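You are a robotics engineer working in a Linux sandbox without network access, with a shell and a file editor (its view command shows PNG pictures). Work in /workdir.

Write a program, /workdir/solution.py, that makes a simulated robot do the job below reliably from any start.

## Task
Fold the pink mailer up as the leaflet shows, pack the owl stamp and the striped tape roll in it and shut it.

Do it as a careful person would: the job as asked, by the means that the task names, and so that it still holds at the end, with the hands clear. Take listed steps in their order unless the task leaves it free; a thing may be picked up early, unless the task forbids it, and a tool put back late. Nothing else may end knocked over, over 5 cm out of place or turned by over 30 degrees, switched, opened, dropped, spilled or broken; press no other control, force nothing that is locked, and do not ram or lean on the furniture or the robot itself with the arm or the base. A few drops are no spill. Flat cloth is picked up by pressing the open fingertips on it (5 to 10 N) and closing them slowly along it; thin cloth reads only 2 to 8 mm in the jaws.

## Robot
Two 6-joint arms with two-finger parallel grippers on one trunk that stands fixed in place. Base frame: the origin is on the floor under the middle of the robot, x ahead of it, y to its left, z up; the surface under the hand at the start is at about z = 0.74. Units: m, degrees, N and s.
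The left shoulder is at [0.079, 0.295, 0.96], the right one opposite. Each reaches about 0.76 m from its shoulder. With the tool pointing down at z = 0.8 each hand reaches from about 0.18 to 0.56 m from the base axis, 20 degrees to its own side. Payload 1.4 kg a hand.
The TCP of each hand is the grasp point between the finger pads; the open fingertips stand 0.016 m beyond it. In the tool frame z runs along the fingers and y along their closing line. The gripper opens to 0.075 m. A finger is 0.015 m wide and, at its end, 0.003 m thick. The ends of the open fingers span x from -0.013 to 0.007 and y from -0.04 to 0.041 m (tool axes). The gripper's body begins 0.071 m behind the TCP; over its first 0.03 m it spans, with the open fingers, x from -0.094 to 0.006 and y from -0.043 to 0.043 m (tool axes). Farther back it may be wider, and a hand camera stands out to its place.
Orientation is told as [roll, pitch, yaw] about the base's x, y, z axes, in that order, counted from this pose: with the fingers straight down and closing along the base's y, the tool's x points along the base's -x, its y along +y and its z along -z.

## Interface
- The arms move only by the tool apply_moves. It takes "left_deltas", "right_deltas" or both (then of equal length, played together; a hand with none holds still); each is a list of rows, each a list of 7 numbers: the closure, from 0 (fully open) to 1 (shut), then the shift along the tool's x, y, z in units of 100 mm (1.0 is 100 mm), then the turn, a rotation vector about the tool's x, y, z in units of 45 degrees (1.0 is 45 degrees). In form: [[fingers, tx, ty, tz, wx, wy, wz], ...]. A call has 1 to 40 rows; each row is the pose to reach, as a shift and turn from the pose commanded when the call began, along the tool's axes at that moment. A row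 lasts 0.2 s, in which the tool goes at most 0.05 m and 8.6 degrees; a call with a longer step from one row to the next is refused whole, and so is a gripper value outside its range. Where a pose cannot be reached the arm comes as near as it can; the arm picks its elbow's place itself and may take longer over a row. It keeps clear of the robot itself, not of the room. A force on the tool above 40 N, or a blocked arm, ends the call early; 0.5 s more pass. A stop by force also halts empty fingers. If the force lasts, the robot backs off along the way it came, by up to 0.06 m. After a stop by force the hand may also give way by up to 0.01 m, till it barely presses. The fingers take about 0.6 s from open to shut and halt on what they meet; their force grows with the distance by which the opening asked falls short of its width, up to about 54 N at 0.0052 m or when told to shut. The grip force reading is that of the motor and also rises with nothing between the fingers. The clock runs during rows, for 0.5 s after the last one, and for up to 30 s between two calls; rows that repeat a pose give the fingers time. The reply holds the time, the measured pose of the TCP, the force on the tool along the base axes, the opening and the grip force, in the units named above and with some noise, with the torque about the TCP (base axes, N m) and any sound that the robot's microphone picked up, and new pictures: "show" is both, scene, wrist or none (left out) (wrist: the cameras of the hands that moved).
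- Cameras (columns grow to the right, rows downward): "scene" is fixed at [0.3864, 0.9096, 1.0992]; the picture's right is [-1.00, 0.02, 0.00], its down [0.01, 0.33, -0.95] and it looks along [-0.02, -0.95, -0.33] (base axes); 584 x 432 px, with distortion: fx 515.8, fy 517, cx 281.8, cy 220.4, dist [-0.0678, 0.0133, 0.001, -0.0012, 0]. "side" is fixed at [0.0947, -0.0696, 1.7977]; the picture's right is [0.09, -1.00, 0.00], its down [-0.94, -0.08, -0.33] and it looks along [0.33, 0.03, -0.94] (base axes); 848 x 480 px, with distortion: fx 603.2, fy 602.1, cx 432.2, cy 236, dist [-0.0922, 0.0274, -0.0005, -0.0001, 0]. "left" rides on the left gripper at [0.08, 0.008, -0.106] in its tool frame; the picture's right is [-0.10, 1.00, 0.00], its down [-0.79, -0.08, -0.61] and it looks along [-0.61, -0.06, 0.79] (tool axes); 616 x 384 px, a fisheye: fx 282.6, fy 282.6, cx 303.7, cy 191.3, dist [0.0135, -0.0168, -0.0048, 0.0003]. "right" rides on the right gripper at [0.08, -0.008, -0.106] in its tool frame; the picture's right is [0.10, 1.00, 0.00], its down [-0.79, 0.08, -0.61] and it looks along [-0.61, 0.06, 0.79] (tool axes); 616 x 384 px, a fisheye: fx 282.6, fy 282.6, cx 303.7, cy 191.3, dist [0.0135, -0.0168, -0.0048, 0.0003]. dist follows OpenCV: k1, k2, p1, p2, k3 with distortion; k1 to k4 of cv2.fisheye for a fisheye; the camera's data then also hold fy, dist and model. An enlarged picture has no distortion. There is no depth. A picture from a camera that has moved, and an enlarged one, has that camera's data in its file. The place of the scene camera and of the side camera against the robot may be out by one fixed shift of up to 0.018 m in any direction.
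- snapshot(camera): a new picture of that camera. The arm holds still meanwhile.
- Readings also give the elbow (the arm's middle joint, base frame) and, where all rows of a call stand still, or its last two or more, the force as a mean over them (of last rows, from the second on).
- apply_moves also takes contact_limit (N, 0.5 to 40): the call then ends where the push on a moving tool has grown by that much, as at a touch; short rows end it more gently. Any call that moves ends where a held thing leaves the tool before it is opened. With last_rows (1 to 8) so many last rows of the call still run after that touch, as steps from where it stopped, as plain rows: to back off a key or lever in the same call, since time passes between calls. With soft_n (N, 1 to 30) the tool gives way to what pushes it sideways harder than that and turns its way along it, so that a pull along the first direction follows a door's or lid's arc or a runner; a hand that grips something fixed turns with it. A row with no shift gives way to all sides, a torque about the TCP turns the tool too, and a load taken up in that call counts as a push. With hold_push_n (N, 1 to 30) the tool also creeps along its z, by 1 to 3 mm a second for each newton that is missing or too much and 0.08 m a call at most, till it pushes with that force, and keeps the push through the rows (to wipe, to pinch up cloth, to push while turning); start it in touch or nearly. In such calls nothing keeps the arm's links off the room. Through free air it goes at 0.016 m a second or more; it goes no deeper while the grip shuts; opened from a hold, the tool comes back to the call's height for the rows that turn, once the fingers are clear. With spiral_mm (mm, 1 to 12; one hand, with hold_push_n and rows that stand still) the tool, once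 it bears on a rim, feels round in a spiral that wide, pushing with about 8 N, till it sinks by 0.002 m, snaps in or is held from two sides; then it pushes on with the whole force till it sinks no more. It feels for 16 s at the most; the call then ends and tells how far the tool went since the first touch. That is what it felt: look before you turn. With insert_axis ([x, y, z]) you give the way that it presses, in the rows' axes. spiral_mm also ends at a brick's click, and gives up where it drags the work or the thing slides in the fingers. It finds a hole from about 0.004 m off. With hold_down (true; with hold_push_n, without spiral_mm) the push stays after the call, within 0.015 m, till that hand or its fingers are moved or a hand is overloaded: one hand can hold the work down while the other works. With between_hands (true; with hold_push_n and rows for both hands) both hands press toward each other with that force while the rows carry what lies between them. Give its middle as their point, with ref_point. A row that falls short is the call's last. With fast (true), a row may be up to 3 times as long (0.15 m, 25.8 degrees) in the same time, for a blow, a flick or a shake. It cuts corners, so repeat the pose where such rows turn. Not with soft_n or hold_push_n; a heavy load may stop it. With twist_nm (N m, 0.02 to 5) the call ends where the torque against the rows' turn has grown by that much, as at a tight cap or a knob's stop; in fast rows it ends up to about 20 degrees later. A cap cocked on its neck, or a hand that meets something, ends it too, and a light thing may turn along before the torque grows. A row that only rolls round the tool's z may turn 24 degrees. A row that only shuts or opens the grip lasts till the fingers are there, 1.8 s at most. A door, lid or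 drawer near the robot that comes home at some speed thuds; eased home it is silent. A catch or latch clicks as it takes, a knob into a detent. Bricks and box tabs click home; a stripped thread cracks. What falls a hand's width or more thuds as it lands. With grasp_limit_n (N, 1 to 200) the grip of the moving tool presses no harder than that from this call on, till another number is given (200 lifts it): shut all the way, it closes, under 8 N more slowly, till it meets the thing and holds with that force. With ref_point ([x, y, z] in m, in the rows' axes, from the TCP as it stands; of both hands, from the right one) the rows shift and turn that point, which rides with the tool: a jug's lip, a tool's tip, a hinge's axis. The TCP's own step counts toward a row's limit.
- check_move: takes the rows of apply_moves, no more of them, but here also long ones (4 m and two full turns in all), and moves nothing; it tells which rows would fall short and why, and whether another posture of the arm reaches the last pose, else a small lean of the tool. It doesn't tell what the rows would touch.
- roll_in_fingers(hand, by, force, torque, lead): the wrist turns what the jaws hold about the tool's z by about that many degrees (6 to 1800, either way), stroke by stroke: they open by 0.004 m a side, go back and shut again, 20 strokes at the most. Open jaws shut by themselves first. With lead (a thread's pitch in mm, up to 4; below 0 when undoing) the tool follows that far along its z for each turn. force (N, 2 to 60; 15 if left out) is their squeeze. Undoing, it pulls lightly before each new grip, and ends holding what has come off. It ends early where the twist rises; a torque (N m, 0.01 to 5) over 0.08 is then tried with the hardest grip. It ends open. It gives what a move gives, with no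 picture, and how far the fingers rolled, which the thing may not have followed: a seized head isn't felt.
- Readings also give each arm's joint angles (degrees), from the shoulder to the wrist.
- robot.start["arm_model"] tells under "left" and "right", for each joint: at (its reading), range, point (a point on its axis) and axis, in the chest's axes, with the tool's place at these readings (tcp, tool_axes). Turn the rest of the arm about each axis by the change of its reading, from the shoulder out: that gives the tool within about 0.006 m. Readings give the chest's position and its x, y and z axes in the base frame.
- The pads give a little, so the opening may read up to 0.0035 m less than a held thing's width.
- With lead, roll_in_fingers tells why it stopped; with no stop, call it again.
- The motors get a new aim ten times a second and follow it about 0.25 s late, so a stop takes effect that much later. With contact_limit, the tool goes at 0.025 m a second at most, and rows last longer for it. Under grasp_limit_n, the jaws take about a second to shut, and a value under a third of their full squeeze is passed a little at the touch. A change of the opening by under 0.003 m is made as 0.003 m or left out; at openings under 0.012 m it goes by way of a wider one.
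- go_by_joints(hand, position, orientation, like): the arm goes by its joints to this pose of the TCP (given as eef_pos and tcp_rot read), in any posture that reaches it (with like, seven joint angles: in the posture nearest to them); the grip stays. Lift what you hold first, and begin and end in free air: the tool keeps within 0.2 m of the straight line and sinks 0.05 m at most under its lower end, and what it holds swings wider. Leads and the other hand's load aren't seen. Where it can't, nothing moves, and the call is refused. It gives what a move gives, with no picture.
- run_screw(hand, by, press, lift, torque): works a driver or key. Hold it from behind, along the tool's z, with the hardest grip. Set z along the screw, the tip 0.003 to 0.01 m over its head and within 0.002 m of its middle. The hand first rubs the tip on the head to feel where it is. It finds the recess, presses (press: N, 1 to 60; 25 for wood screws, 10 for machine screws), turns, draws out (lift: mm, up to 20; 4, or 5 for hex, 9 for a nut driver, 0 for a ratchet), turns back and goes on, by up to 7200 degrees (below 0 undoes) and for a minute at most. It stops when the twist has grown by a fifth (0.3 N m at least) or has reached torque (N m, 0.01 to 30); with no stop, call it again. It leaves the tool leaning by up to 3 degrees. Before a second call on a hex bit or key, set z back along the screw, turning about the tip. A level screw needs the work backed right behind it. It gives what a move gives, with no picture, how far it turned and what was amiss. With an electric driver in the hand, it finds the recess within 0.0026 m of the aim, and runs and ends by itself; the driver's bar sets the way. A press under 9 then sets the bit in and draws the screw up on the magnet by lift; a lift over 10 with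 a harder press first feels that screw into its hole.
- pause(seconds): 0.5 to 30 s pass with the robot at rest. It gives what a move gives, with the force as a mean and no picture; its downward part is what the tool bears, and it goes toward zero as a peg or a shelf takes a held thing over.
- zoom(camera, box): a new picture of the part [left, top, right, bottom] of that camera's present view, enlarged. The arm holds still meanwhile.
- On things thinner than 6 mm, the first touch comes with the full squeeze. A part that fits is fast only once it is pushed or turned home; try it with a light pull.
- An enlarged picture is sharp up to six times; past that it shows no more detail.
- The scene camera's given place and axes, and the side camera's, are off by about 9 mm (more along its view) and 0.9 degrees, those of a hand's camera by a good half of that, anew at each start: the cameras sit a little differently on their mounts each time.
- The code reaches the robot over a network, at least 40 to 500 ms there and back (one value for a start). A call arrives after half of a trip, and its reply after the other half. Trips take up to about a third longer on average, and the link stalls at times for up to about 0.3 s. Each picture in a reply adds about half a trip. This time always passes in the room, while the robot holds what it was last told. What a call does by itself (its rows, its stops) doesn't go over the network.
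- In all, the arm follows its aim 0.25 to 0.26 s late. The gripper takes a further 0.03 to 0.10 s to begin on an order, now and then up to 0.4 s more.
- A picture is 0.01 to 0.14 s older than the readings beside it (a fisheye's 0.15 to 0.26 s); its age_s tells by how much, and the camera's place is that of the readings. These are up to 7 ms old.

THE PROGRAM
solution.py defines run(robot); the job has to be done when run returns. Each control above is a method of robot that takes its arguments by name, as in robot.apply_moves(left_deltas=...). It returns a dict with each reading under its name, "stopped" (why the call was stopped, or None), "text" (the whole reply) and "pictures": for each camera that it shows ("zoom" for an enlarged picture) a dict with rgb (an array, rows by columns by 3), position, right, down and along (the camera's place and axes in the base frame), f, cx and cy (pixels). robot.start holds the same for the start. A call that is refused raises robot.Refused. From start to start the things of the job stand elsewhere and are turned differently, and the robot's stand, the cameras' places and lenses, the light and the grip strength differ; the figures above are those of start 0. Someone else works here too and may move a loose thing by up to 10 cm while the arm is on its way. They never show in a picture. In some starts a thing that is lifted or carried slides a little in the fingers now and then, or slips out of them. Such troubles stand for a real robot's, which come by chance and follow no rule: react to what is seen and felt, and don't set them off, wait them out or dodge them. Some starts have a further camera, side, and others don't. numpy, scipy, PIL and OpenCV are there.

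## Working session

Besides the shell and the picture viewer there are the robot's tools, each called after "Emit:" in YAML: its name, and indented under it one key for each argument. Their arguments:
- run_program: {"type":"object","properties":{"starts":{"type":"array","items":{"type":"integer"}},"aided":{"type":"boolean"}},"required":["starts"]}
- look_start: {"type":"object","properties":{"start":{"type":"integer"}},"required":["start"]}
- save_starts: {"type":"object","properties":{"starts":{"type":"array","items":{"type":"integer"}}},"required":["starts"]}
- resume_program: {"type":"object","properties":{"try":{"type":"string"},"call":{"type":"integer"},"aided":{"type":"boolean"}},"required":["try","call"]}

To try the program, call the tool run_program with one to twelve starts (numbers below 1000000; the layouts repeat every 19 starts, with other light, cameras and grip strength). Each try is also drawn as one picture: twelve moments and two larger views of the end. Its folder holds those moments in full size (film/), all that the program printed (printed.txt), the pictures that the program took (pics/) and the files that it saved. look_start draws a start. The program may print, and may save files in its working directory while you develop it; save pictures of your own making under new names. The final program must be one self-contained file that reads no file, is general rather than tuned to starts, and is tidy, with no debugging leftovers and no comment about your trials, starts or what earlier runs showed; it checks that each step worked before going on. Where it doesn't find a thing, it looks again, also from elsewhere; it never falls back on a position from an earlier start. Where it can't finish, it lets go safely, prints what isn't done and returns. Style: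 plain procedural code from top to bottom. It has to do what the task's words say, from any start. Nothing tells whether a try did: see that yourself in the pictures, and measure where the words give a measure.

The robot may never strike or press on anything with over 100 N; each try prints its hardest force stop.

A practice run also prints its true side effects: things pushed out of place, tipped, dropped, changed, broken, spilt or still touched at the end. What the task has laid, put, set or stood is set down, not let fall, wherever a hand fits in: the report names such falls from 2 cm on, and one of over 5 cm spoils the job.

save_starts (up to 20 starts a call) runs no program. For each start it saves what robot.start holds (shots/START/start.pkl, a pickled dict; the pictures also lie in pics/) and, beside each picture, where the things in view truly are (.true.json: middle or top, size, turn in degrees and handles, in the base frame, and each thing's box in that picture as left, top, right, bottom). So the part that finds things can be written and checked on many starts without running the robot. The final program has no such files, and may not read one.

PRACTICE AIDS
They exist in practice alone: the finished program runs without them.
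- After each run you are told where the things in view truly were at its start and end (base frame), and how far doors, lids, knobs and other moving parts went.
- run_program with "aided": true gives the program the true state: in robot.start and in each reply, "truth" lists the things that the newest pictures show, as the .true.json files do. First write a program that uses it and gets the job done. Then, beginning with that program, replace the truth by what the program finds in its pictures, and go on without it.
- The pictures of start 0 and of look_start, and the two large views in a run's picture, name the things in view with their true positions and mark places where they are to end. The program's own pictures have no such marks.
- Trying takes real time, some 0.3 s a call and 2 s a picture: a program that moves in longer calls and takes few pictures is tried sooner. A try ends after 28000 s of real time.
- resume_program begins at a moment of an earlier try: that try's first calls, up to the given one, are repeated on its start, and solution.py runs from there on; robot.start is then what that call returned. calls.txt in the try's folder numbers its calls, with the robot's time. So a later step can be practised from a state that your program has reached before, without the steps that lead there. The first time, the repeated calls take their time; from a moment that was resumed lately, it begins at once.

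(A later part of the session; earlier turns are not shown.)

View /workdir/m0.png

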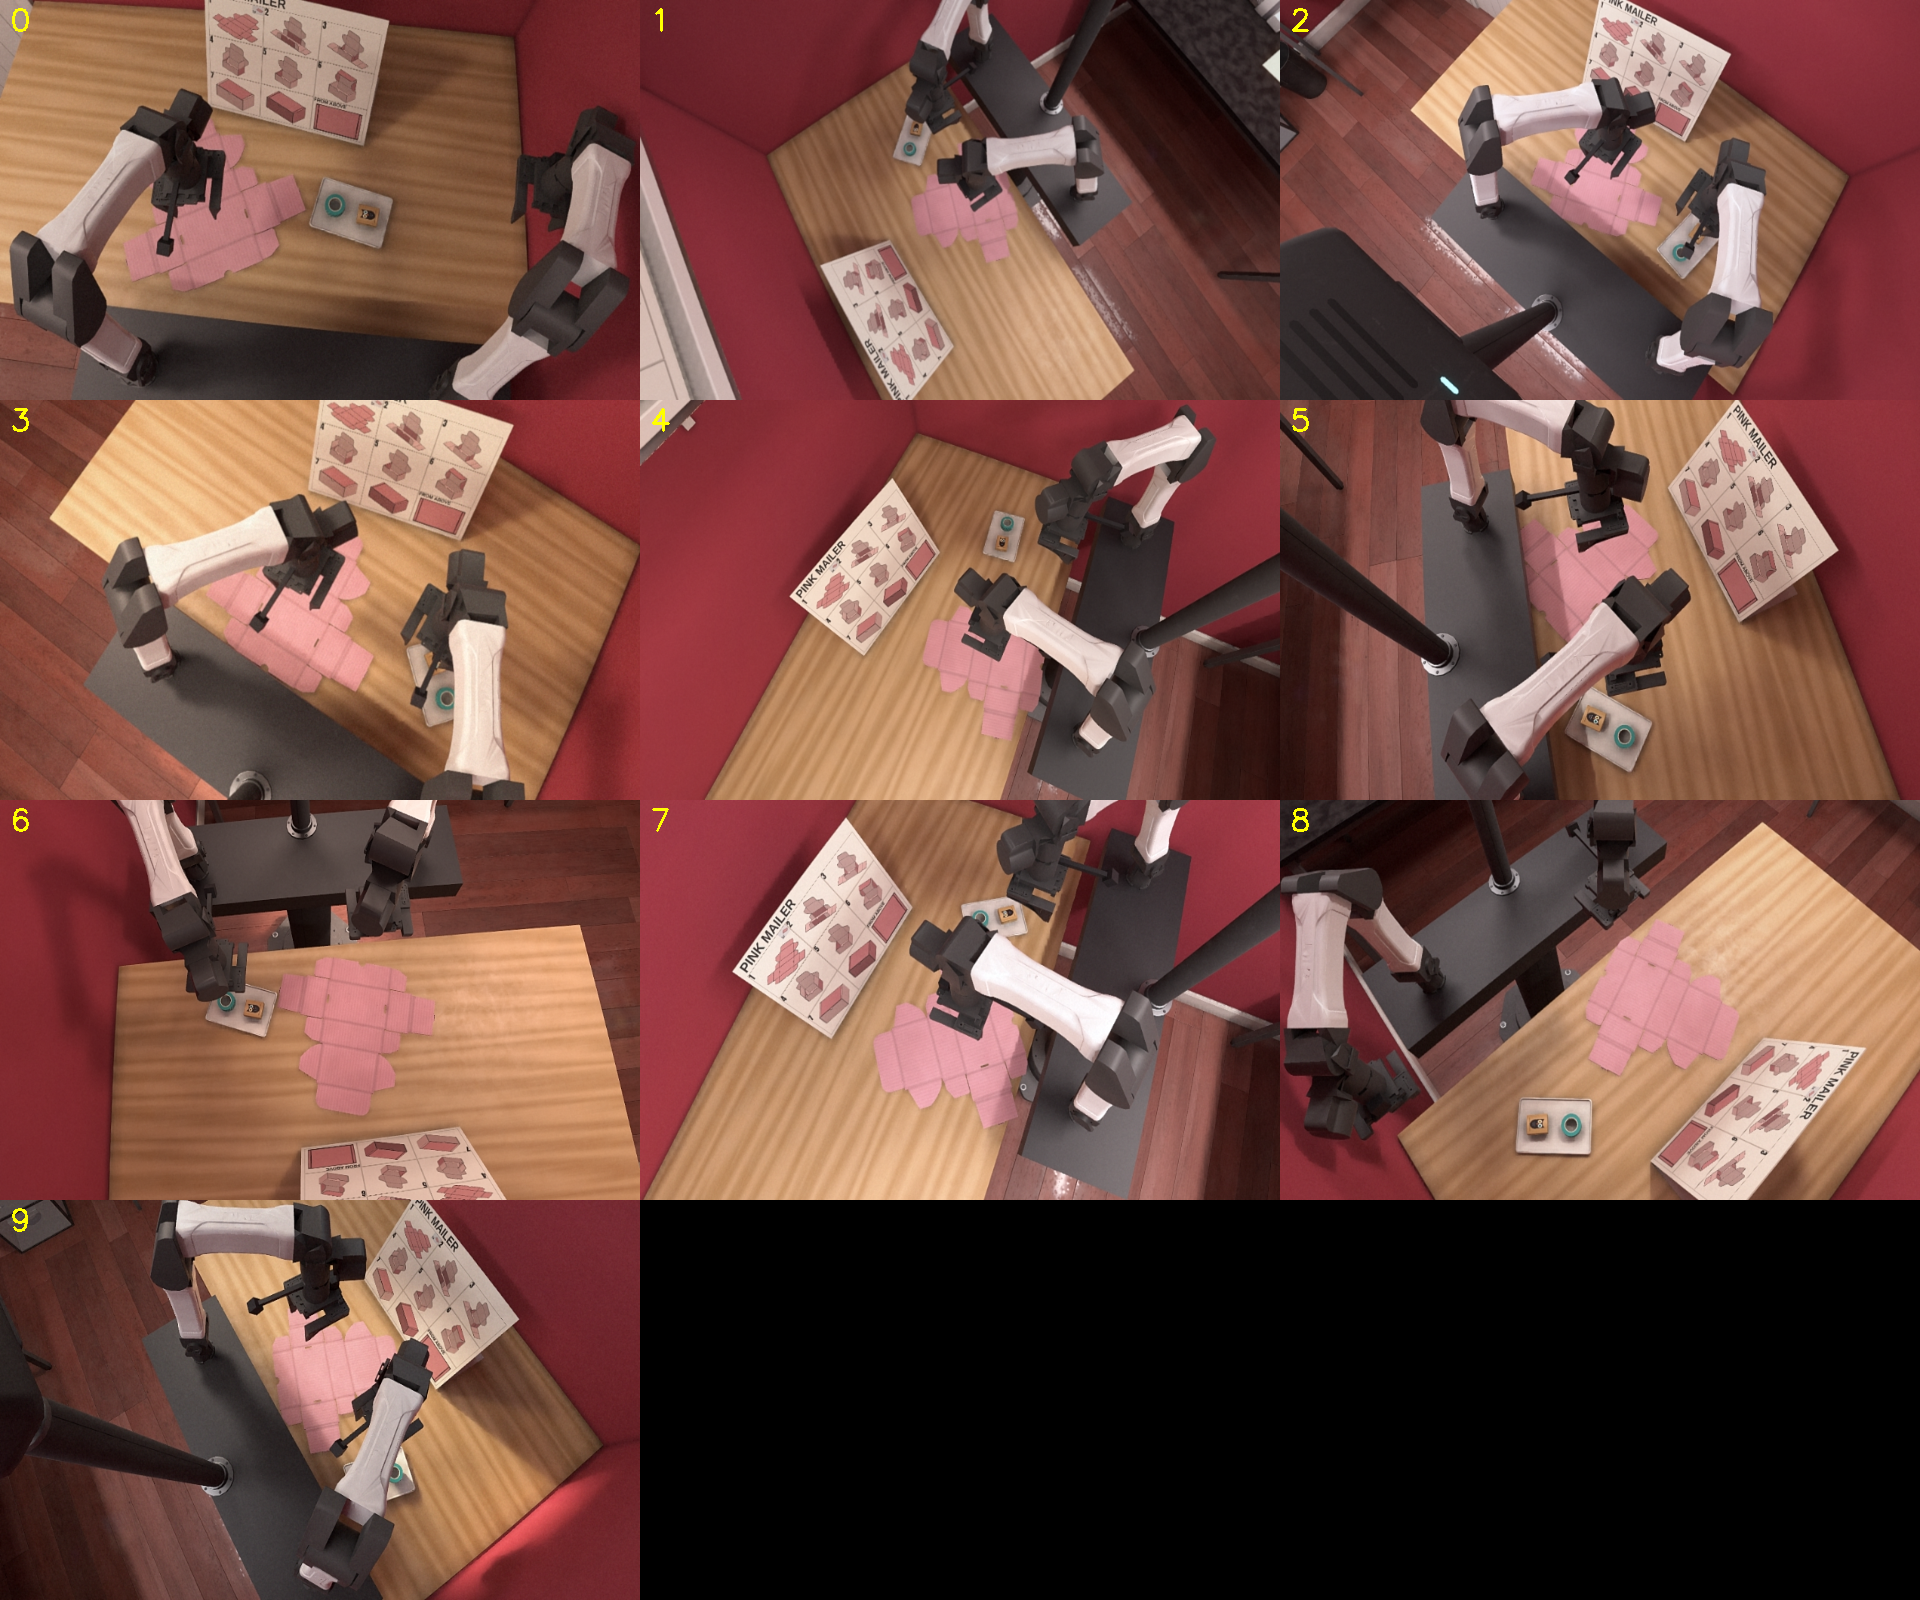

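View /workdir/m1.png

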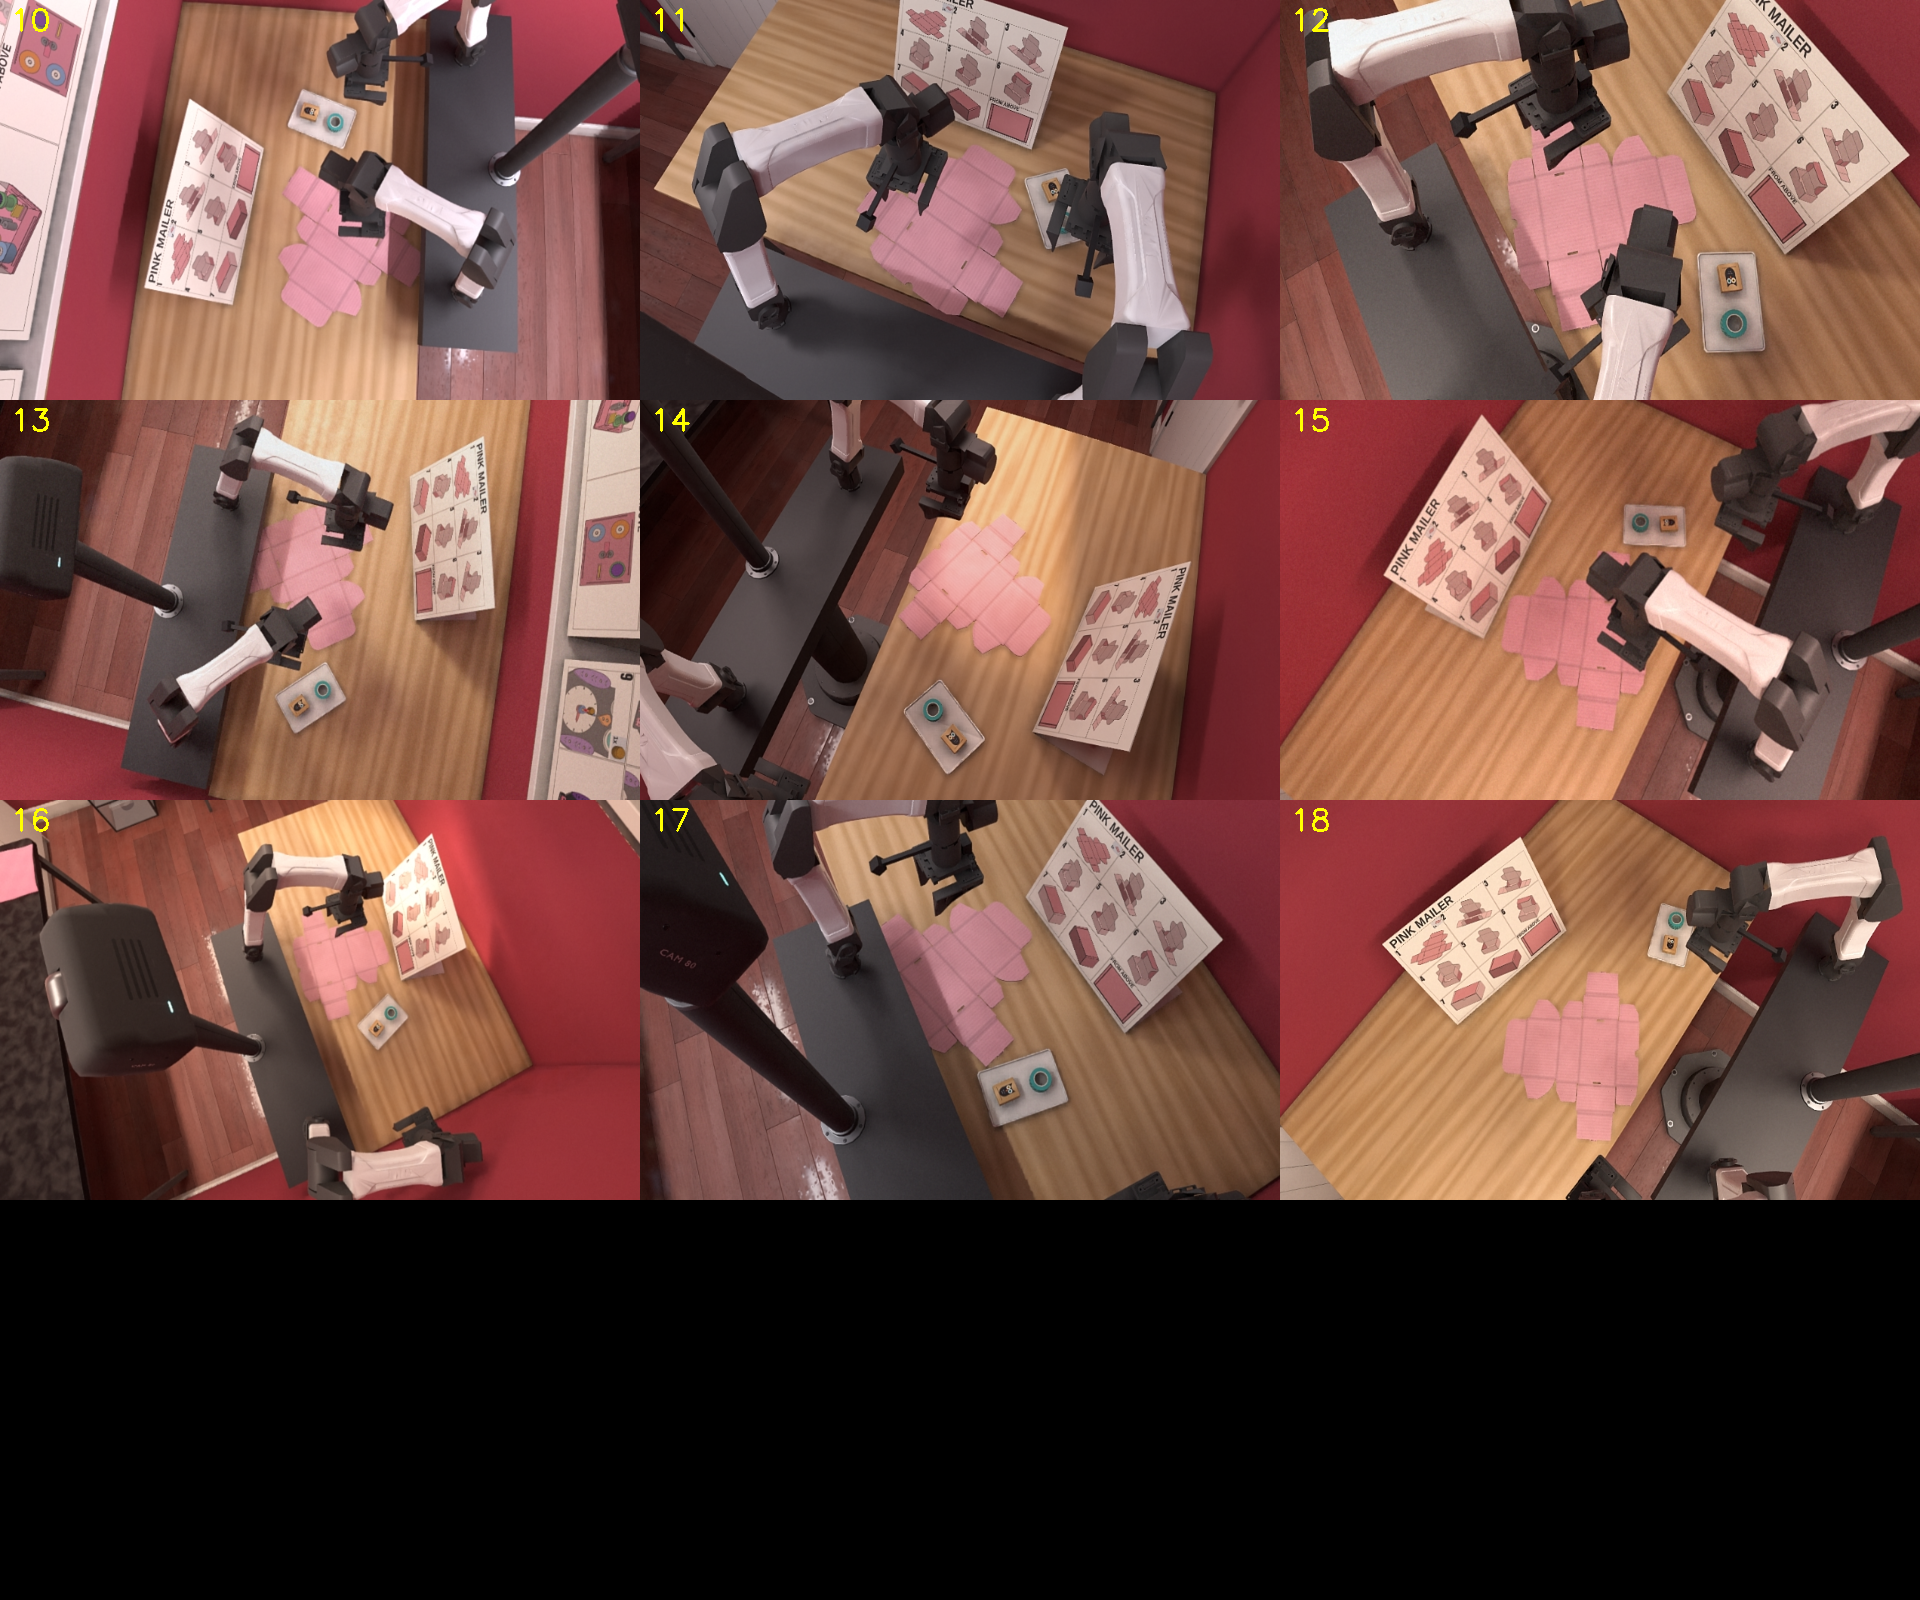

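```bash
cd /workdir; cat > solution.py <<'E'
import numpy as np, json
def run(robot):
    print(robot.start.get('truth'))
    r=robot.zoom(camera='side',box=[260,0,530,180]); print(r['text']); print({k:v for k,v in r['pictures']['zoom'].items() if k!='rgb'}, r['pictures']['zoom']['rgb'].shape)
    r=robot.zoom(camera='side',box=[270,0,400,90])
    r=robot.zoom(camera='side',box=[390,0,520,90])
    r=robot.zoom(camera='side',box=[270,70,400,160])
    r=robot.zoom(camera='side',box=[390,80,520,170])
    r=robot.zoom(camera='scene',box=[70,230,400,430])
    r=robot.zoom(camera='scene',box=[200,0,420,190])
    r=robot.zoom(camera='side',box=[410,200,540,300])
E
```

```text
(no output)
```

Emit:
run_program:
  starts: [0]
  aided: true

```text
start 0: the program ran to its end; ended at 1 s after 8 calls; force stops 0; side effects: none; picture: runs/002_start0/film.png
truly, at the start (base frame, m): pink mailer middle [0.367, 0.23, 0.741], turned -63.0 degrees; owl stamp middle [0.421, -0.137, 0.753], turned -7.0 degrees; pink mailer inside top [0.37, 0.231, 0.743], turned -63.0 degrees; striped tape roll middle [0.438, -0.057, 0.753], turned 168.0 degrees; pink mailer front wall middle [0.293, 0.192, 0.741], turned to 0.0 degrees (shut 90.0, open 0.0); pink mailer left front ear middle [0.245, 0.289, 0.741], turned to -0.0 degrees (shut 90.0, open 0.0); pink mailer right front ear middle [0.343, 0.097, 0.741], turned to -0.0 degrees (shut 90.0, open 0.0); pink mailer back wall middle [0.441, 0.267, 0.741], turned to -0.0 degrees (shut 90.0, open 0.0); pink mailer left outer wall middle [0.313, 0.337, 0.741], turned to -0.0 degrees (shut 90.0, open 0.0); pink mailer right outer wall middle [0.421, 0.122, 0.741], turned to -0.0 degrees (shut 90.0, open 0.0); pink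 mailer left wall top middle [0.297, 0.368, 0.741], turned to -0.0 degrees (shut 90.0, open 0.0); pink mailer left back ear middle [0.391, 0.362, 0.741], turned to 0.0 degrees (shut 90.0, open 0.0); pink mailer right wall top middle [0.437, 0.091, 0.741], turned to -0.0 degrees (shut 90.0, open 0.0); pink mailer right back ear middle [0.488, 0.17, 0.741], turned to 0.0 degrees (shut 90.0, open 0.0); pink mailer left inner wall middle [0.282, 0.398, 0.741], turned to -0.0 degrees (shut 90.0, open 0.0); pink mailer right inner wall middle [0.452, 0.061, 0.741], turned to -0.0 degrees (shut 90.0, open 0.0)
truly, at the end (base frame, m): pink mailer middle [0.367, 0.23, 0.741], turned -63.0 degrees; owl stamp middle [0.421, -0.137, 0.753], turned -7.0 degrees; pink mailer inside top [0.37, 0.231, 0.743], turned -63.0 degrees; striped tape roll middle [0.438, -0.057, 0.753], turned 168.0 degrees; pink mailer front wall middle [0.293, 0.192, 0.741], turned to 0.0 degrees (shut 90.0, open 0.0); pink mailer left front ear middle [0.245, 0.289, 0.741], turned to -0.0 degrees (shut 90.0, open 0.0); pink mailer right front ear middle [0.343, 0.097, 0.741], turned to -0.0 degrees (shut 90.0, open 0.0); pink mailer back wall middle [0.441, 0.267, 0.741], turned to -0.0 degrees (shut 90.0, open 0.0); pink mailer left outer wall middle [0.313, 0.337, 0.741], turned to -0.0 degrees (shut 90.0, open 0.0); pink mailer right outer wall middle [0.421, 0.122, 0.741], turned to -0.0 degrees (shut 90.0, open 0.0); pink mailer left wall top middle [0.297, 0.368, 0.741], turned to -0.0 degrees (shut 90.0, open 0.0); pink mailer left back ear middle [0.391, 0.362, 0.741], turned to 0.0 degrees (shut 90.0, open 0.0); pink mailer right wall top middle [0.437, 0.091, 0.741], turned to -0.0 degrees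 (shut 90.0, open 0.0); pink mailer right back ear middle [0.488, 0.17, 0.741], turned to 0.0 degrees (shut 90.0, open 0.0); pink mailer left inner wall middle [0.282, 0.398, 0.741], turned to -0.0 degrees (shut 90.0, open 0.0); pink mailer right inner wall middle [0.452, 0.061, 0.741], turned to -0.0 degrees (shut 90.0, open 0.0)
truly, parts that move: pink mailer front wall turns from 90 (shut) to 0 (open) degrees: 0 at the start, 0 to 0 on the way, 0 at the end; pink mailer left front ear turns from 90 (shut) to 0 (open) degrees: -0 at the start, -0 to -0 on the way, -0 at the end; pink mailer right front ear turns from 90 (shut) to 0 (open) degrees: -0 at the start, -0 to -0 on the way, -0 at the end; pink mailer back wall turns from 90 (shut) to 0 (open) degrees: -0 at the start, -0 to -0 on the way, -0 at the end; pink mailer left outer wall turns from 90 (shut) to 0 (open) degrees: -0 at the start, -0 to -0 on the way, -0 at the end; pink mailer right outer wall turns from 90 (shut) to 0 (open) degrees: -0 at the start, -0 to -0 on the way, -0 at the end; pink mailer left wall top turns from 90 (shut) to 0 (open) degrees: -0 at the start, -0 to -0 on the way, -0 at the end; pink mailer left back ear turns from 90 (shut) to 0 (open) degrees: 0 at the start, 0 to 0 on the way, 0 at the end
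, 0.741]], 'moves': 'turns', 'axis': [0.89, 0.45, 0.0], 'pivot': [0.254, 0.267, 0.741], 'now': -0.0, 'shut_open': [90.0, 0.0]}, {'name': 'pink mailer right front ear', 'centre': [0.343, 0.097, 0.741], 'handles': [[0.354, 0.083, 0.741]], 'moves': 'turns', 'axis': [-0.89, -0.45, 0.0], 'pivot': [0.33, 0.116, 0.741], 'now': -0.0, 'shut_open': [90.0, 0.0]}, {'name': 'pink mailer back wall', 'centre': [0.441, 0.267, 0.741], 'moves': 'turns', 'axis': [0.45, -0.89, 0.0], 'pivot': [0.413, 0.253, 0.741], 'now': -0.0, 'shut_open': [90.0, 0.0]}, {'name': 'pink mailer left outer wall', 'centre': [0.313, 0.337, 0.741], 'moves': 'turns', 'axis': [0.89, 0.45, 0.0], 'pivot': [0.327, 0.308, 0.741], 'now': -0.0, 'shut_open': [90.0, 0.0]}, {'name': 'pink mailer right outer wall', 'centre': [0.421, 0.122, 0.741], 'moves': 'turns', 'axis': [-0.89, -0.45, 0.0], 'pivot': [0.407, 0.151, 0.741], 'now': -0.0, 'shut_open': [90.0, 0.0]}, {'name': 'pink mailer left wall top', 'centre': [0.297, 0.368, 0.741], 'moves': 'turns', 'axis': [0.89, 0.45, 0.0], 'pivot': [0.298, 0.365, 0.741], 'now': -0.0, 'shut_open': [90.0, 0.0]}, {'name': 'pink mailer left back ear', 'centre': [0.391, 0.362, 0.741], 'handles': [[0.38, 0.376, 0.741]], 'moves': 'turns', 'axis': [0.89, 0.45, 0.0], 'pivot': [0.403, 0.343, 0.741], 'now': 0.0, 'shut_open': [90.0, 0.0]}, {'name': 'pink mailer right wall top', 'centre': [0.437, 0.091, 0.741], 'moves': 'turns', 'axis': [-0.89, -0.45, 0.0], 'pivot': [0.435, 0.095, 0.741], 'now': -0.0, 'shut_open': [90.0, 0.0]}, {'name': 'pink mailer right back ear', 'centre': [0.488, 0.17, 0.741], 'handles': [[0.492, 0.154, 0.741]], 'moves': 'turns', 'axis': [-0.89, -0.45, 0.0], 'pivot': [0.48, 0.192, 0.741], 'now': 0.0, 'shut_open': [90.0, 0.0]}, {'name': 'pink mailer left inner wall', 'centre': [0.282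, 0.398, 0.741], 'handles': [[0.271, 0.419, 0.741]], 'moves': 'turns', 'axis': [0.89, 0.45, 0.0], 'pivot': [0.295, 0.371, 0.741], 'now': -0.0, 'shut_open': [90.0, 0.0]}, {'name': 'pink mailer right inner wall', 'centre': [0.452, 0.061, 0.741], 'handles': [[0.463, 0.04, 0.741]], 'moves': 'turns', 'axis': [-0.89, -0.45, 0.0], 'pivot': [0.438, 0.088, 0.741], 'now': -0.0, 'shut_open': [90.0, 0.0]}]
2.60 times; it has an f, cx and cy of its own
{'position': array([ 0.0947, -0.0696,  1.7977]), 'right': array([ 0.0872, -0.9962,  0.    ]), 'down': array([-0.939 , -0.0822, -0.3339]), 'along': array([ 0.3326,  0.0291, -0.9426]), 'f': 1569.8, 'cx': 523.3, 'cy': 627.9, 'age_s': 0.098} (482, 848, 3)
```

```bash
cd /workdir; ls runs/002_start0 runs/002_start0/*/; cat runs/002_start0/calls.txt; python3 -c "
import cv2,numpy as np,glob
f=sorted(glob.glob('runs/002_start0/pics/*zoom*.png'))
ims=[cv2.resize(cv2.imread(x),(848,482)) for x in f]
cv2.imwrite('m0.png',np.vstack([np.hstack(ims[1:3]),np.hstack(ims[3:5])]))
cv2.imwrite('m1.png',np.vstack([np.hstack([ims[0],ims[7]]),np.hstack(ims[5:7])]))
"
```

```text
runs/002_start0:
calls.txt
film
film.png
pics
printed.txt
solution.py

runs/002_start0/film/:
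00_0s.png
01_0s.png
02_0s.png
03_0s.png
04_0s.png
05_0s.png
06_1s.png
07_1s.png
08_1s.png
09_1s.png
10_1s.png
11_1s.png

runs/002_start0/pics/:
000_left.json
000_left.png
000_right.json
000_right.png
000_scene.json
000_scene.png
000_side.json
000_side.png
001_zoom.json
001_zoom.png
002_zoom.json
002_zoom.png
003_zoom.json
003_zoom.png
004_zoom.json
004_zoom.png
005_zoom.json
005_zoom.png
006_zoom.json
006_zoom.png
007_zoom.json
007_zoom.png
008_zoom.json
008_zoom.png
1 0.1 s zoom
2 0.2 s zoom
3 0.3 s zoom
4 0.3 s zoom
5 0.4 s zoom
6 0.5 s zoom
7 0.6 s zoom
8 0.7 s zoom
```

View /workdir/m0.png

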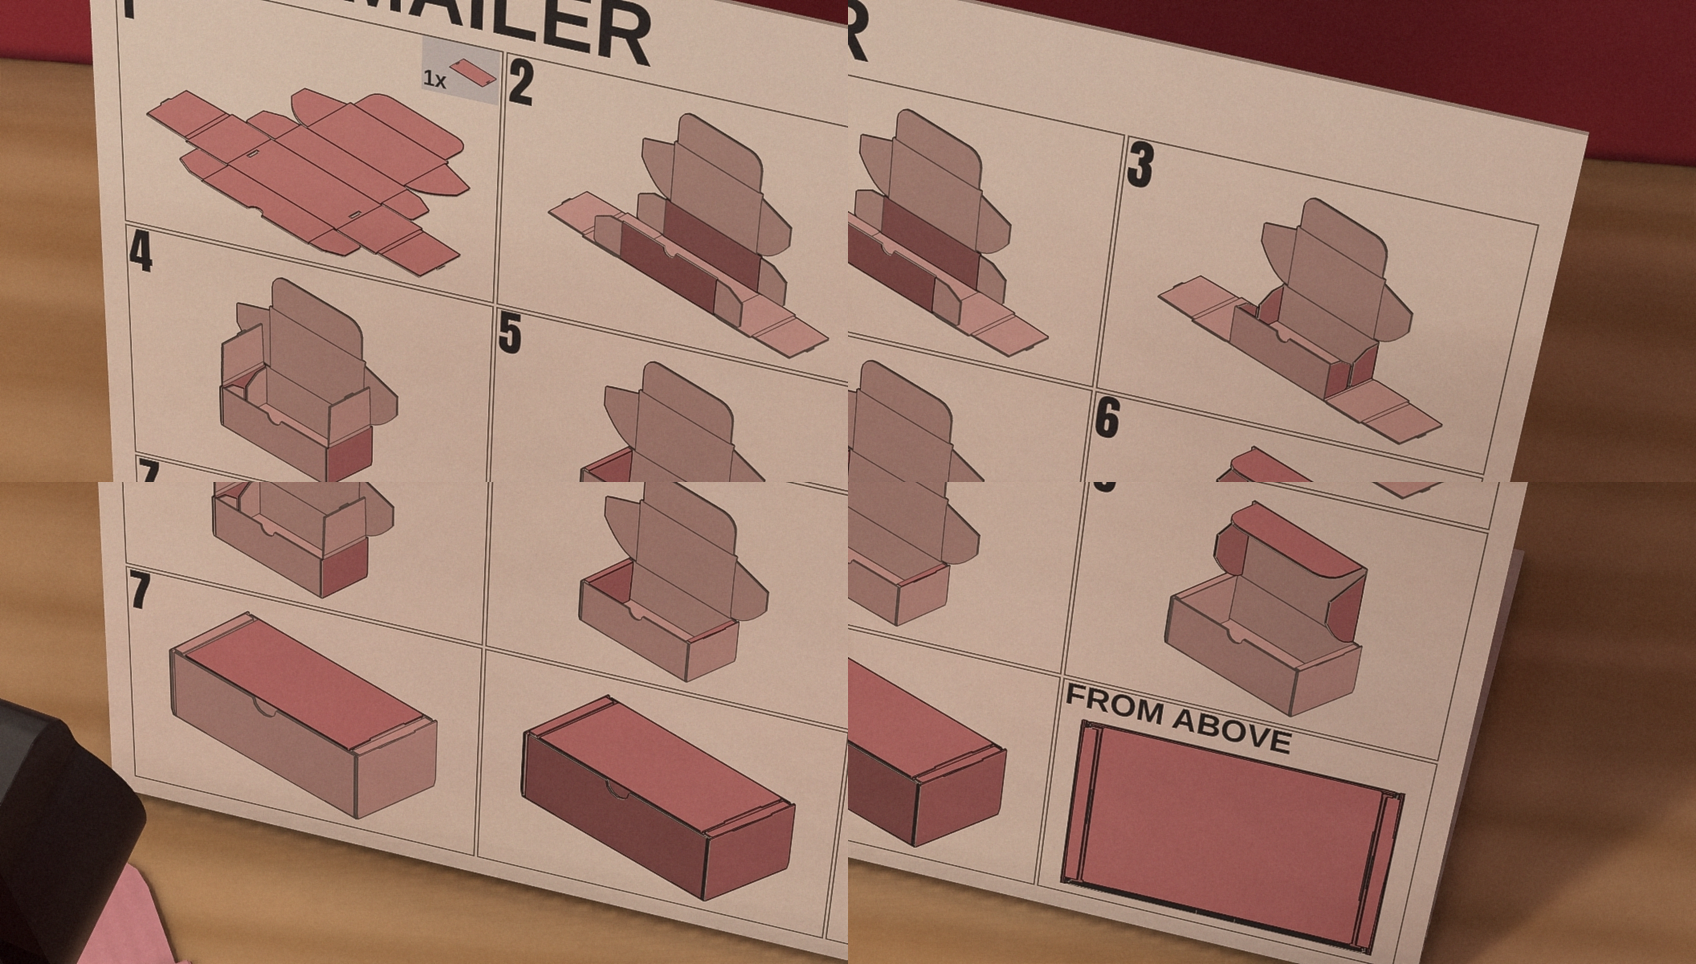

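View /workdir/m1.png

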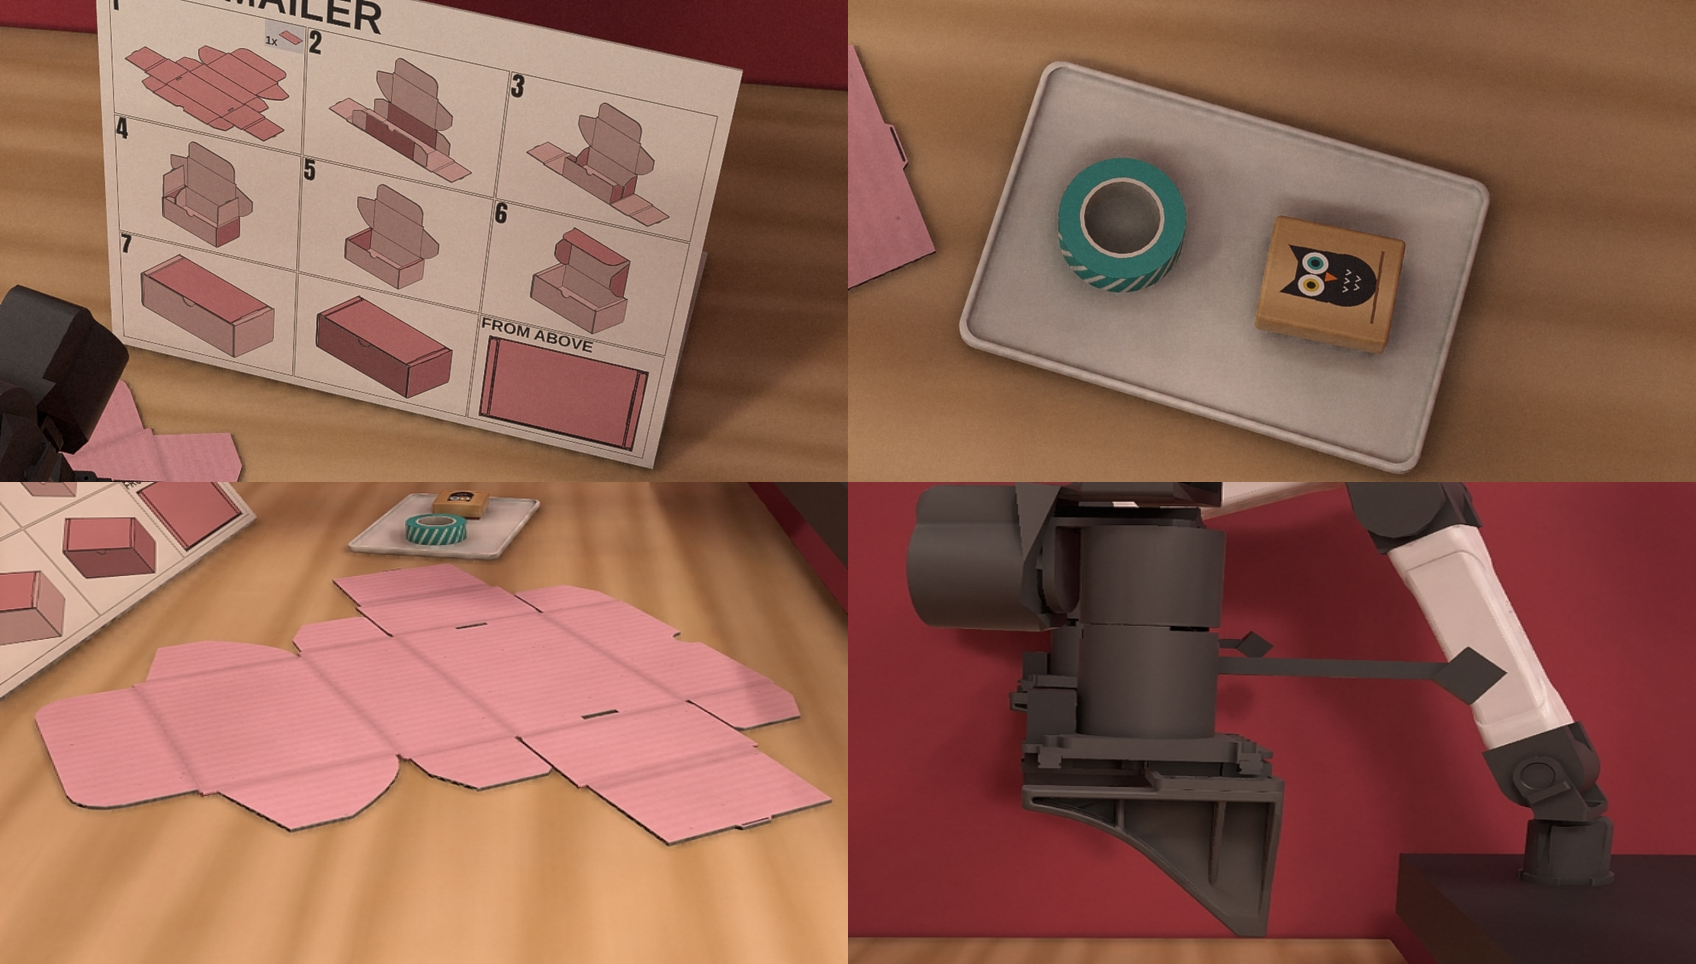

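```bash
mkdir -p /workdir/dev; cd /workdir/dev; cat > lib0.py <<'E'
import numpy as np, cv2, pickle, time
from scipy.spatial.transform import Rotation as Rot
np.set_printoptions(precision=4,suppress=True,linewidth=200)
DOWN=np.diag([-1.,1.,-1.])
HANDS=('left','right')
class S: pass
def rpy(r,p,y): return Rot.from_euler('xyz',[r,p,y],degrees=True).as_matrix()@DOWN
def rot(ax,deg):
    ax=np.asarray(ax,float); return Rot.from_rotvec(ax/np.linalg.norm(ax)*np.radians(deg)).as_matrix()
def T(p,R):
    M=np.eye(4); M[:3,:3]=R; M[:3,3]=p; return M
def meas(h,r=None):
    r=r or S.last
    return T(r[h+'_eef_pos'],rpy(*r[h+'_tcp_rot']))
def init(robot):
    S.robot=robot; S.last=robot.start; S.log=[]; S.truth={}
    S.cmd={h:meas(h) for h in HANDS}; S.grip={h:float(np.clip(1-robot.start[h+'_opening']/0.075,0,1)) for h in HANDS}
    note(robot.start,'start')
def note(r,tag=''):
    if 'left_eef_pos' in r: S.last=r
    for t in r.get('truth') or []: S.truth[t['name']]=t
    S.log.append(dict(r=r,tag=tag,cmd={h:S.cmd[h].copy() for h in HANDS}))
    return r
def dump(): pickle.dump(S.log,open('log.pkl','wb'))
def lerp(A,B,t):
    rv=Rot.from_matrix(A[:3,:3].T@B[:3,:3]).as_rotvec()
    return T(A[:3,3]*(1-t)+B[:3,3]*t,A[:3,:3]@Rot.from_rotvec(rv*t).as_matrix())
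def dist(A,B):
    return np.linalg.norm(A[:3,3]-B[:3,3]),np.degrees(np.linalg.norm(Rot.from_matrix(A[:3,:3].T@B[:3,:3]).as_rotvec()))
def play(paths,grips=None,show=None,**kw):
    n=len(next(iter(paths.values())))
    for i in range(0,n,40):
        a={}
        for h,P in paths.items():
            I=np.linalg.inv(S.cmd[h]); rows=[]
            for k,M in enumerate(P[i:i+40]):
                D=I@M
                g=S.grip[h] if not grips or h not in grips else (grips[h][i+k] if np.ndim(grips[h]) else grips[h])
                rows.append([float(g),*map(float,D[:3,3]*10),*map(float,Rot.from_matrix(D[:3,:3]).as_rotvec(degrees=True)/45)])
            a[h+'_deltas']=rows
        if show and i+40>=n: a['show']=show
        r=S.robot.apply_moves(**a,**kw)
        for h,P in paths.items():
            S.cmd[h]=P[min(i+40,n)-1].copy(); S.grip[h]=a[h+'_deltas'][-1][0]
        note(r,'move')
        if r['stopped']:
            print('STOP',r['stopped'])
            for h in paths: S.cmd[h]=meas(h)
            break
    return r
def go(left=None,right=None,gl=None,gr=None,step=0.03,astep=7.,hold=0,**kw):
    W={h:(w if isinstance(w,list) else [w]) for h,w in (('left',left),('right',right)) if w is not None}
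    G={h:g for h,g in (('left',gl),('right',gr)) if g is not None}
    for h in G: W.setdefault(h,[S.cmd[h]])
    m=max(len(w) for w in W.values()); cur={h:S.cmd[h] for h in W}; P={h:[] for h in W}
    for k in range(m):
        tg={h:W[h][min(k,len(W[h])-1)] for h in W}
        n=max(1,*[int(np.ceil(max(dist(cur[h],tg[h])[0]/step,dist(cur[h],tg[h])[1]/astep))) for h in W])
        for h in W: P[h]+=[lerp(cur[h],tg[h],(i+1)/n) for i in range(n)]
        cur=tg
    for h in W: P[h]+=[P[h][-1]]*hold
    return play(P,G,**kw)
def err(h):
    M=meas(h); C=S.cmd[h]
    return np.round((M[:3,3]-C[:3,3])*1000,1),np.round(Rot.from_matrix(M[:3,:3]@C[:3,:3].T).as_rotvec(degrees=True),1)
def st(h,tag=''):
    r=S.last; print(tag,h,'t',r['time_s'],'pos',r[h+'_eef_pos'],'err',*err(h),'F',r[h+'_wrist_force'],'op',r[h+'_opening'],'q',r[h+'_joint angles'])
def snap(c): return note(S.robot.snapshot(camera=c),'snap')['pictures'][c]
def project(c,P):
    X=(np.atleast_2d(P)-c['position'])@np.array([c['right'],c['down'],c['along']]).T
    if c.get('model')=='fisheye':
        r=np.hypot(X[:,0],X[:,1]); th=np.arctan2(r,X[:,2]); k=c['dist']; t2=th*th
        s=th*(1+t2*(k[0]+t2*(k[1]+t2*(k[2]+t2*k[3]))))/np.maximum(r,1e-9); x,y=X[:,0]*s,X[:,1]*s
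    else:
        x,y=X[:,0]/X[:,2],X[:,1]/X[:,2]
        if 'dist' in c:
            k1,k2,p1,p2,k3=c['dist']; r2=x*x+y*y; s=1+r2*(k1+r2*(k2+r2*k3))
            x,y=x*s+2*p1*x*y+p2*(r2+2*x*x),y*s+p1*(r2+2*y*y)+2*p2*x*y
    return np.c_[c['cx']+c['f']*x,c['cy']+c.get('fy',c['f'])*y]
def zoom_at(cam,P,rad):
    c=S.robot.start['pictures'].get(cam) or S.cams[cam]
    u=project(c,P)[0]; d=np.linalg.norm(np.asarray(P)-c['position']); w=c['f']*rad/d; H,W=c['rgb'].shape[:2]
    b=[max(0,u[0]-w*W/H),max(0,u[1]-w),min(W,u[0]+w*W/H),min(H,u[1]+w)]
    return note(S.robot.zoom(camera=cam,box=[int(x) for x in b]),'zoom')['pictures']['zoom']
E
cat > e1.py <<'E'
def run(robot):
    init(robot)
    print(robot.start['truth'][0])
    go(left=T([0.25,0.5,1.0],rpy(0,0,0)),right=T([0.3,-0.4,1.0],rpy(0,0,0)),hold=2); st('left'); st('right')
    print(S.last['text'])
    c=np.array(S.truth['pink mailer']['centre']); y=np.radians(S.truth['pink mailer']['yaw']); u=np.array([np.cos(y),np.sin(y),0]); v=np.array([-u[1],u[0],0])
    zoom_at('side',c+v*0.08,0.27)
    for a,b in ((-.13,0),(.13,0),(0,-.05),(-.07,.16),(.07,.16),(0,.24)):
        zoom_at('side',c+u*a+v*b,0.11); print([t['name'] for t in S.log[-1]['r']['truth']])
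    for n,t in S.truth.items(): print(t)
    p=np.array([0.3,0.42,0.9])
    for g in (0,1):
      for yaw in (0,90,-90):
        go(left=T(p,rpy(0,0,yaw)),gl=g,hold=3,show='wrist'); st('left')
        zoom_at('scene',p+[0,0,0.07],0.11)
    dump()
E
cat > mk.sh <<'E'
#!/bin/bash
cd /workdir/dev; cat "$@" > /workdir/solution.py; python3 -m py_compile /workdir/solution.py
E
chmod +x mk.sh; ./mk.sh lib0.py e1.py
```

```text
(no output)
```

Emit:
run_program:
  starts: [8]
  aided: true

```text
start 8: the program ran to its end; ended at 41 s after 20 calls; force stops 0; side effects: none; picture: runs/003_start8/film.png
truly, at the start (base frame, m): pink mailer middle [0.391, 0.113, 0.741], turned -68.0 degrees; owl stamp middle [0.464, -0.299, 0.753], turned -38.0 degrees; pink mailer inside top [0.395, 0.114, 0.743], turned -68.0 degrees; striped tape roll middle [0.519, -0.239, 0.753], turned 137.0 degrees; pink mailer front wall middle [0.314, 0.082, 0.741], turned to 0.0 degrees (shut 90.0, open 0.0); pink mailer left front ear middle [0.276, 0.182, 0.741], turned to -0.0 degrees (shut 90.0, open 0.0); pink mailer right front ear middle [0.355, -0.017, 0.741], turned to -0.0 degrees (shut 90.0, open 0.0); pink mailer left outer wall middle [0.347, 0.224, 0.741], turned to -0.0 degrees (shut 90.0, open 0.0); pink mailer left wall top middle [0.334, 0.257, 0.741], turned to -0.0 degrees (shut 90.0, open 0.0); pink mailer right outer wall middle [0.435, 0.001, 0.741], turned to -0.0 degrees (shut 90.0, open 0.0); pink mailer left inner wall middle [0.322, 0.288, 0.741], turned to -0.0 degrees (shut 90.0, open 0.0); pink mailer back wall middle [0.468, 0.143, 0.741], turned to -0.0 degrees (shut 90.0, open 0.0); pink mailer right wall top middle [0.448, -0.031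, 0.741], turned to -0.0 degrees (shut 90.0, open 0.0); pink mailer left back ear middle [0.427, 0.243, 0.741], turned to 0.0 degrees (shut 90.0, open 0.0); pink mailer right inner wall middle [0.461, -0.063, 0.741], turned to -0.0 degrees (shut 90.0, open 0.0); pink mailer right back ear middle [0.507, 0.043, 0.741], turned to 0.0 degrees (shut 90.0, open 0.0)
truly, at the end (base frame, m): pink mailer middle [0.391, 0.113, 0.741], turned -68.0 degrees; owl stamp middle [0.464, -0.299, 0.753], turned -38.0 degrees; pink mailer inside top [0.395, 0.114, 0.743], turned -68.0 degrees; striped tape roll middle [0.519, -0.239, 0.753], turned 137.0 degrees; pink mailer left inner wall middle [0.322, 0.288, 0.741], turned to -0.0 degrees (shut 90.0, open 0.0); pink mailer left wall top middle [0.334, 0.257, 0.741], turned to -0.0 degrees (shut 90.0, open 0.0); pink mailer left outer wall middle [0.347, 0.224, 0.741], turned to -0.0 degrees (shut 90.0, open 0.0); pink mailer left back ear middle [0.427, 0.243, 0.741], turned to 0.0 degrees (shut 90.0, open 0.0); pink mailer left front ear middle [0.276, 0.182, 0.741], turned to -0.0 degrees (shut 90.0, open 0.0); pink mailer left lid wing middle [0.507, 0.266, 0.741], turned to 0.0 degrees (shut 90.0, open 0.0); order tray middle [0.491, -0.269, 0.744], turned -43.0 degrees; pink mailer back wall middle [0.468, 0.143, 0.741], turned to -0.0 degrees (shut 90.0, open 0.0); pink mailer front wall middle [0.314, 0.082, 0.741], turned to 0.0 degrees (shut 90.0, open 0.0); pink mailer lid middle [0.544, 0.173, 0.741], turned to -0.0 degrees (shut 90.0, open 0.0); pink mailer tuck flap middle [0.616, 0.202, 0.741], turned to -0.0 degrees (shut 90.0, open 0.0)
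truly, parts that move: pink mailer front wall turns from 90 (shut) to 0 (open) degrees: 0 at the start, 0 to 0 on the way, 0 at the end; pink mailer left front ear turns from 90 (shut) to 0 (open) degrees: -0 at the start, -0 to -0 on the way, -0 at the end; pink mailer right front ear turns from 90 (shut) to 0 (open) degrees: -0 at the start, -0 to -0 on the way, -0 at the end; pink mailer left outer wall turns from 90 (shut) to 0 (open) degrees: -0 at the start, -0 to -0 on the way, -0 at the end; pink mailer left wall top turns from 90 (shut) to 0 (open) degrees: -0 at the start, -0 to -0 on the way, -0 at the end; pink mailer right outer wall turns from 90 (shut) to 0 (open) degrees: -0 at the start, -0 to -0 on the way, -0 at the end; pink mailer left inner wall turns from 90 (shut) to 0 (open) degrees: -0 at the start, -0 to -0 on the way, -0 at the end; pink mailer back wall turns from 90 (shut) to 0 (open) degrees: -0 at the start, -0 to -0 on the way, -0 at the end
88, 0.741], 'handles': [[0.313, 0.31, 0.741]], 'moves': 'turns', 'axis': [0.93, 0.37, 0.0], 'pivot': [0.333, 0.26, 0.741], 'now': -0.0, 'shut_open': [90.0, 0.0]}
{'name': 'pink mailer back wall', 'centre': [0.468, 0.143, 0.741], 'moves': 'turns', 'axis': [0.37, -0.93, 0.0], 'pivot': [0.439, 0.132, 0.741], 'now': -0.0, 'shut_open': [90.0, 0.0]}
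{'name': 'pink mailer right wall top', 'centre': [0.448, -0.031, 0.741], 'moves': 'turns', 'axis': [-0.93, -0.37, 0.0], 'pivot': [0.447, -0.028, 0.741], 'now': -0.0, 'shut_open': [90.0, 0.0]}
{'name': 'pink mailer left back ear', 'centre': [0.427, 0.243, 0.741], 'handles': [[0.418, 0.257, 0.741]], 'moves': 'turns', 'axis': [0.93, 0.37, 0.0], 'pivot': [0.438, 0.222, 0.741], 'now': 0.0, 'shut_open': [90.0, 0.0]}
{'name': 'pink mailer right inner wall', 'centre': [0.461, -0.063, 0.741], 'handles': [[0.469, -0.085, 0.741]], 'moves': 'turns', 'axis': [-0.93, -0.37, 0.0], 'pivot': [0.449, -0.034, 0.741], 'now': -0.0, 'shut_open': [90.0, 0.0]}
{'name': 'pink mailer right back ear', 'centre': [0.507, 0.043, 0.741], 'handles': [[0.509, 0.026, 0.741]], 'moves': 'turns', 'axis': [-0.93, -0.37, 0.0], 'pivot': [0.5, 0.064, 0.741], 'now': 0.0, 'shut_open': [90.0, 0.0]}
{'name': 'order tray', 'centre': [0.491, -0.269, 0.744], 'size': [0.12, 0.18, 0.008], 'yaw': -43.0, 'tilt': 0, 'foot_top_z': [0.74, 0.748]}
{'name': 'pink mailer left lid wing', 'centre': [0.507, 0.266, 0.741], 'handles': [[0.508, 0.291, 0.741]], 'moves': 'turns', 'axis': [0.93, 0.37, 0.0], 'pivot': [0.514, 0.244, 0.741], 'now': 0.0, 'shut_open': [90.0, 0.0]}
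 left t 10.5 pos [0.2979, 0.4209, 0.9032] err [-2.1  0.9  3.2] [ 0.7  0.1 -0.1] F [-0.5, 0.9, 0.7] op 0.075 q [-22.8, 9.9, 0.0, 111.5, 58.4, 90.7, -22.9]
 left t 15.3 pos [0.3004, 0.4198, 0.8983] err [ 0.4 -0.2 -1.7] [-0.2  0.3 -0.5] F [0.1, 0.8, -0.6] op 0.075 q [-34.2, 7.5, 0.0, 115.5, 57.3, 90.0, 55.3]
 left t 22.7 pos [0.3006, 0.4196, 0.8988] err [ 0.6 -0.4 -1.2] [ 0.   0.1 -0.1] F [1.0, 0.6, -0.5] op 0.075 q [-17.4, -1.1, 0.0, 124.5, 56.7, 90.1, -107.5]
 left t 27.6 pos [0.3003, 0.4196, 0.9003] err [ 0.3 -0.4  0.3] [ 0.2 -0.  -0.3] F [-2.0, -1.8, 0.1] op 0.0 q [-22.7, 10.6, 0.0, 111.4, 57.9, 90.1, -23.0]
 left t 32.4 pos [0.2998, 0.4198, 0.8992] err [-0.2 -0.2 -0.8] [-0.1  0.2 -0.4] F [1.2, 0.2, -0.2] op 0.0 q [-34.3, 7.3, 0.0, 115.6, 57.4, 90.0, 55.3]
 left t 39.9 pos [0.2992, 0.4189, 0.8989] err [-0.8 -1.1 -1.1] [-0.   0.2  0.2] F [-0.8, -0.6, -0.2] op 0.0 q [-17.3, -1.2, 0.0, 124.6, 56.9, 90.0, -107.1]
```

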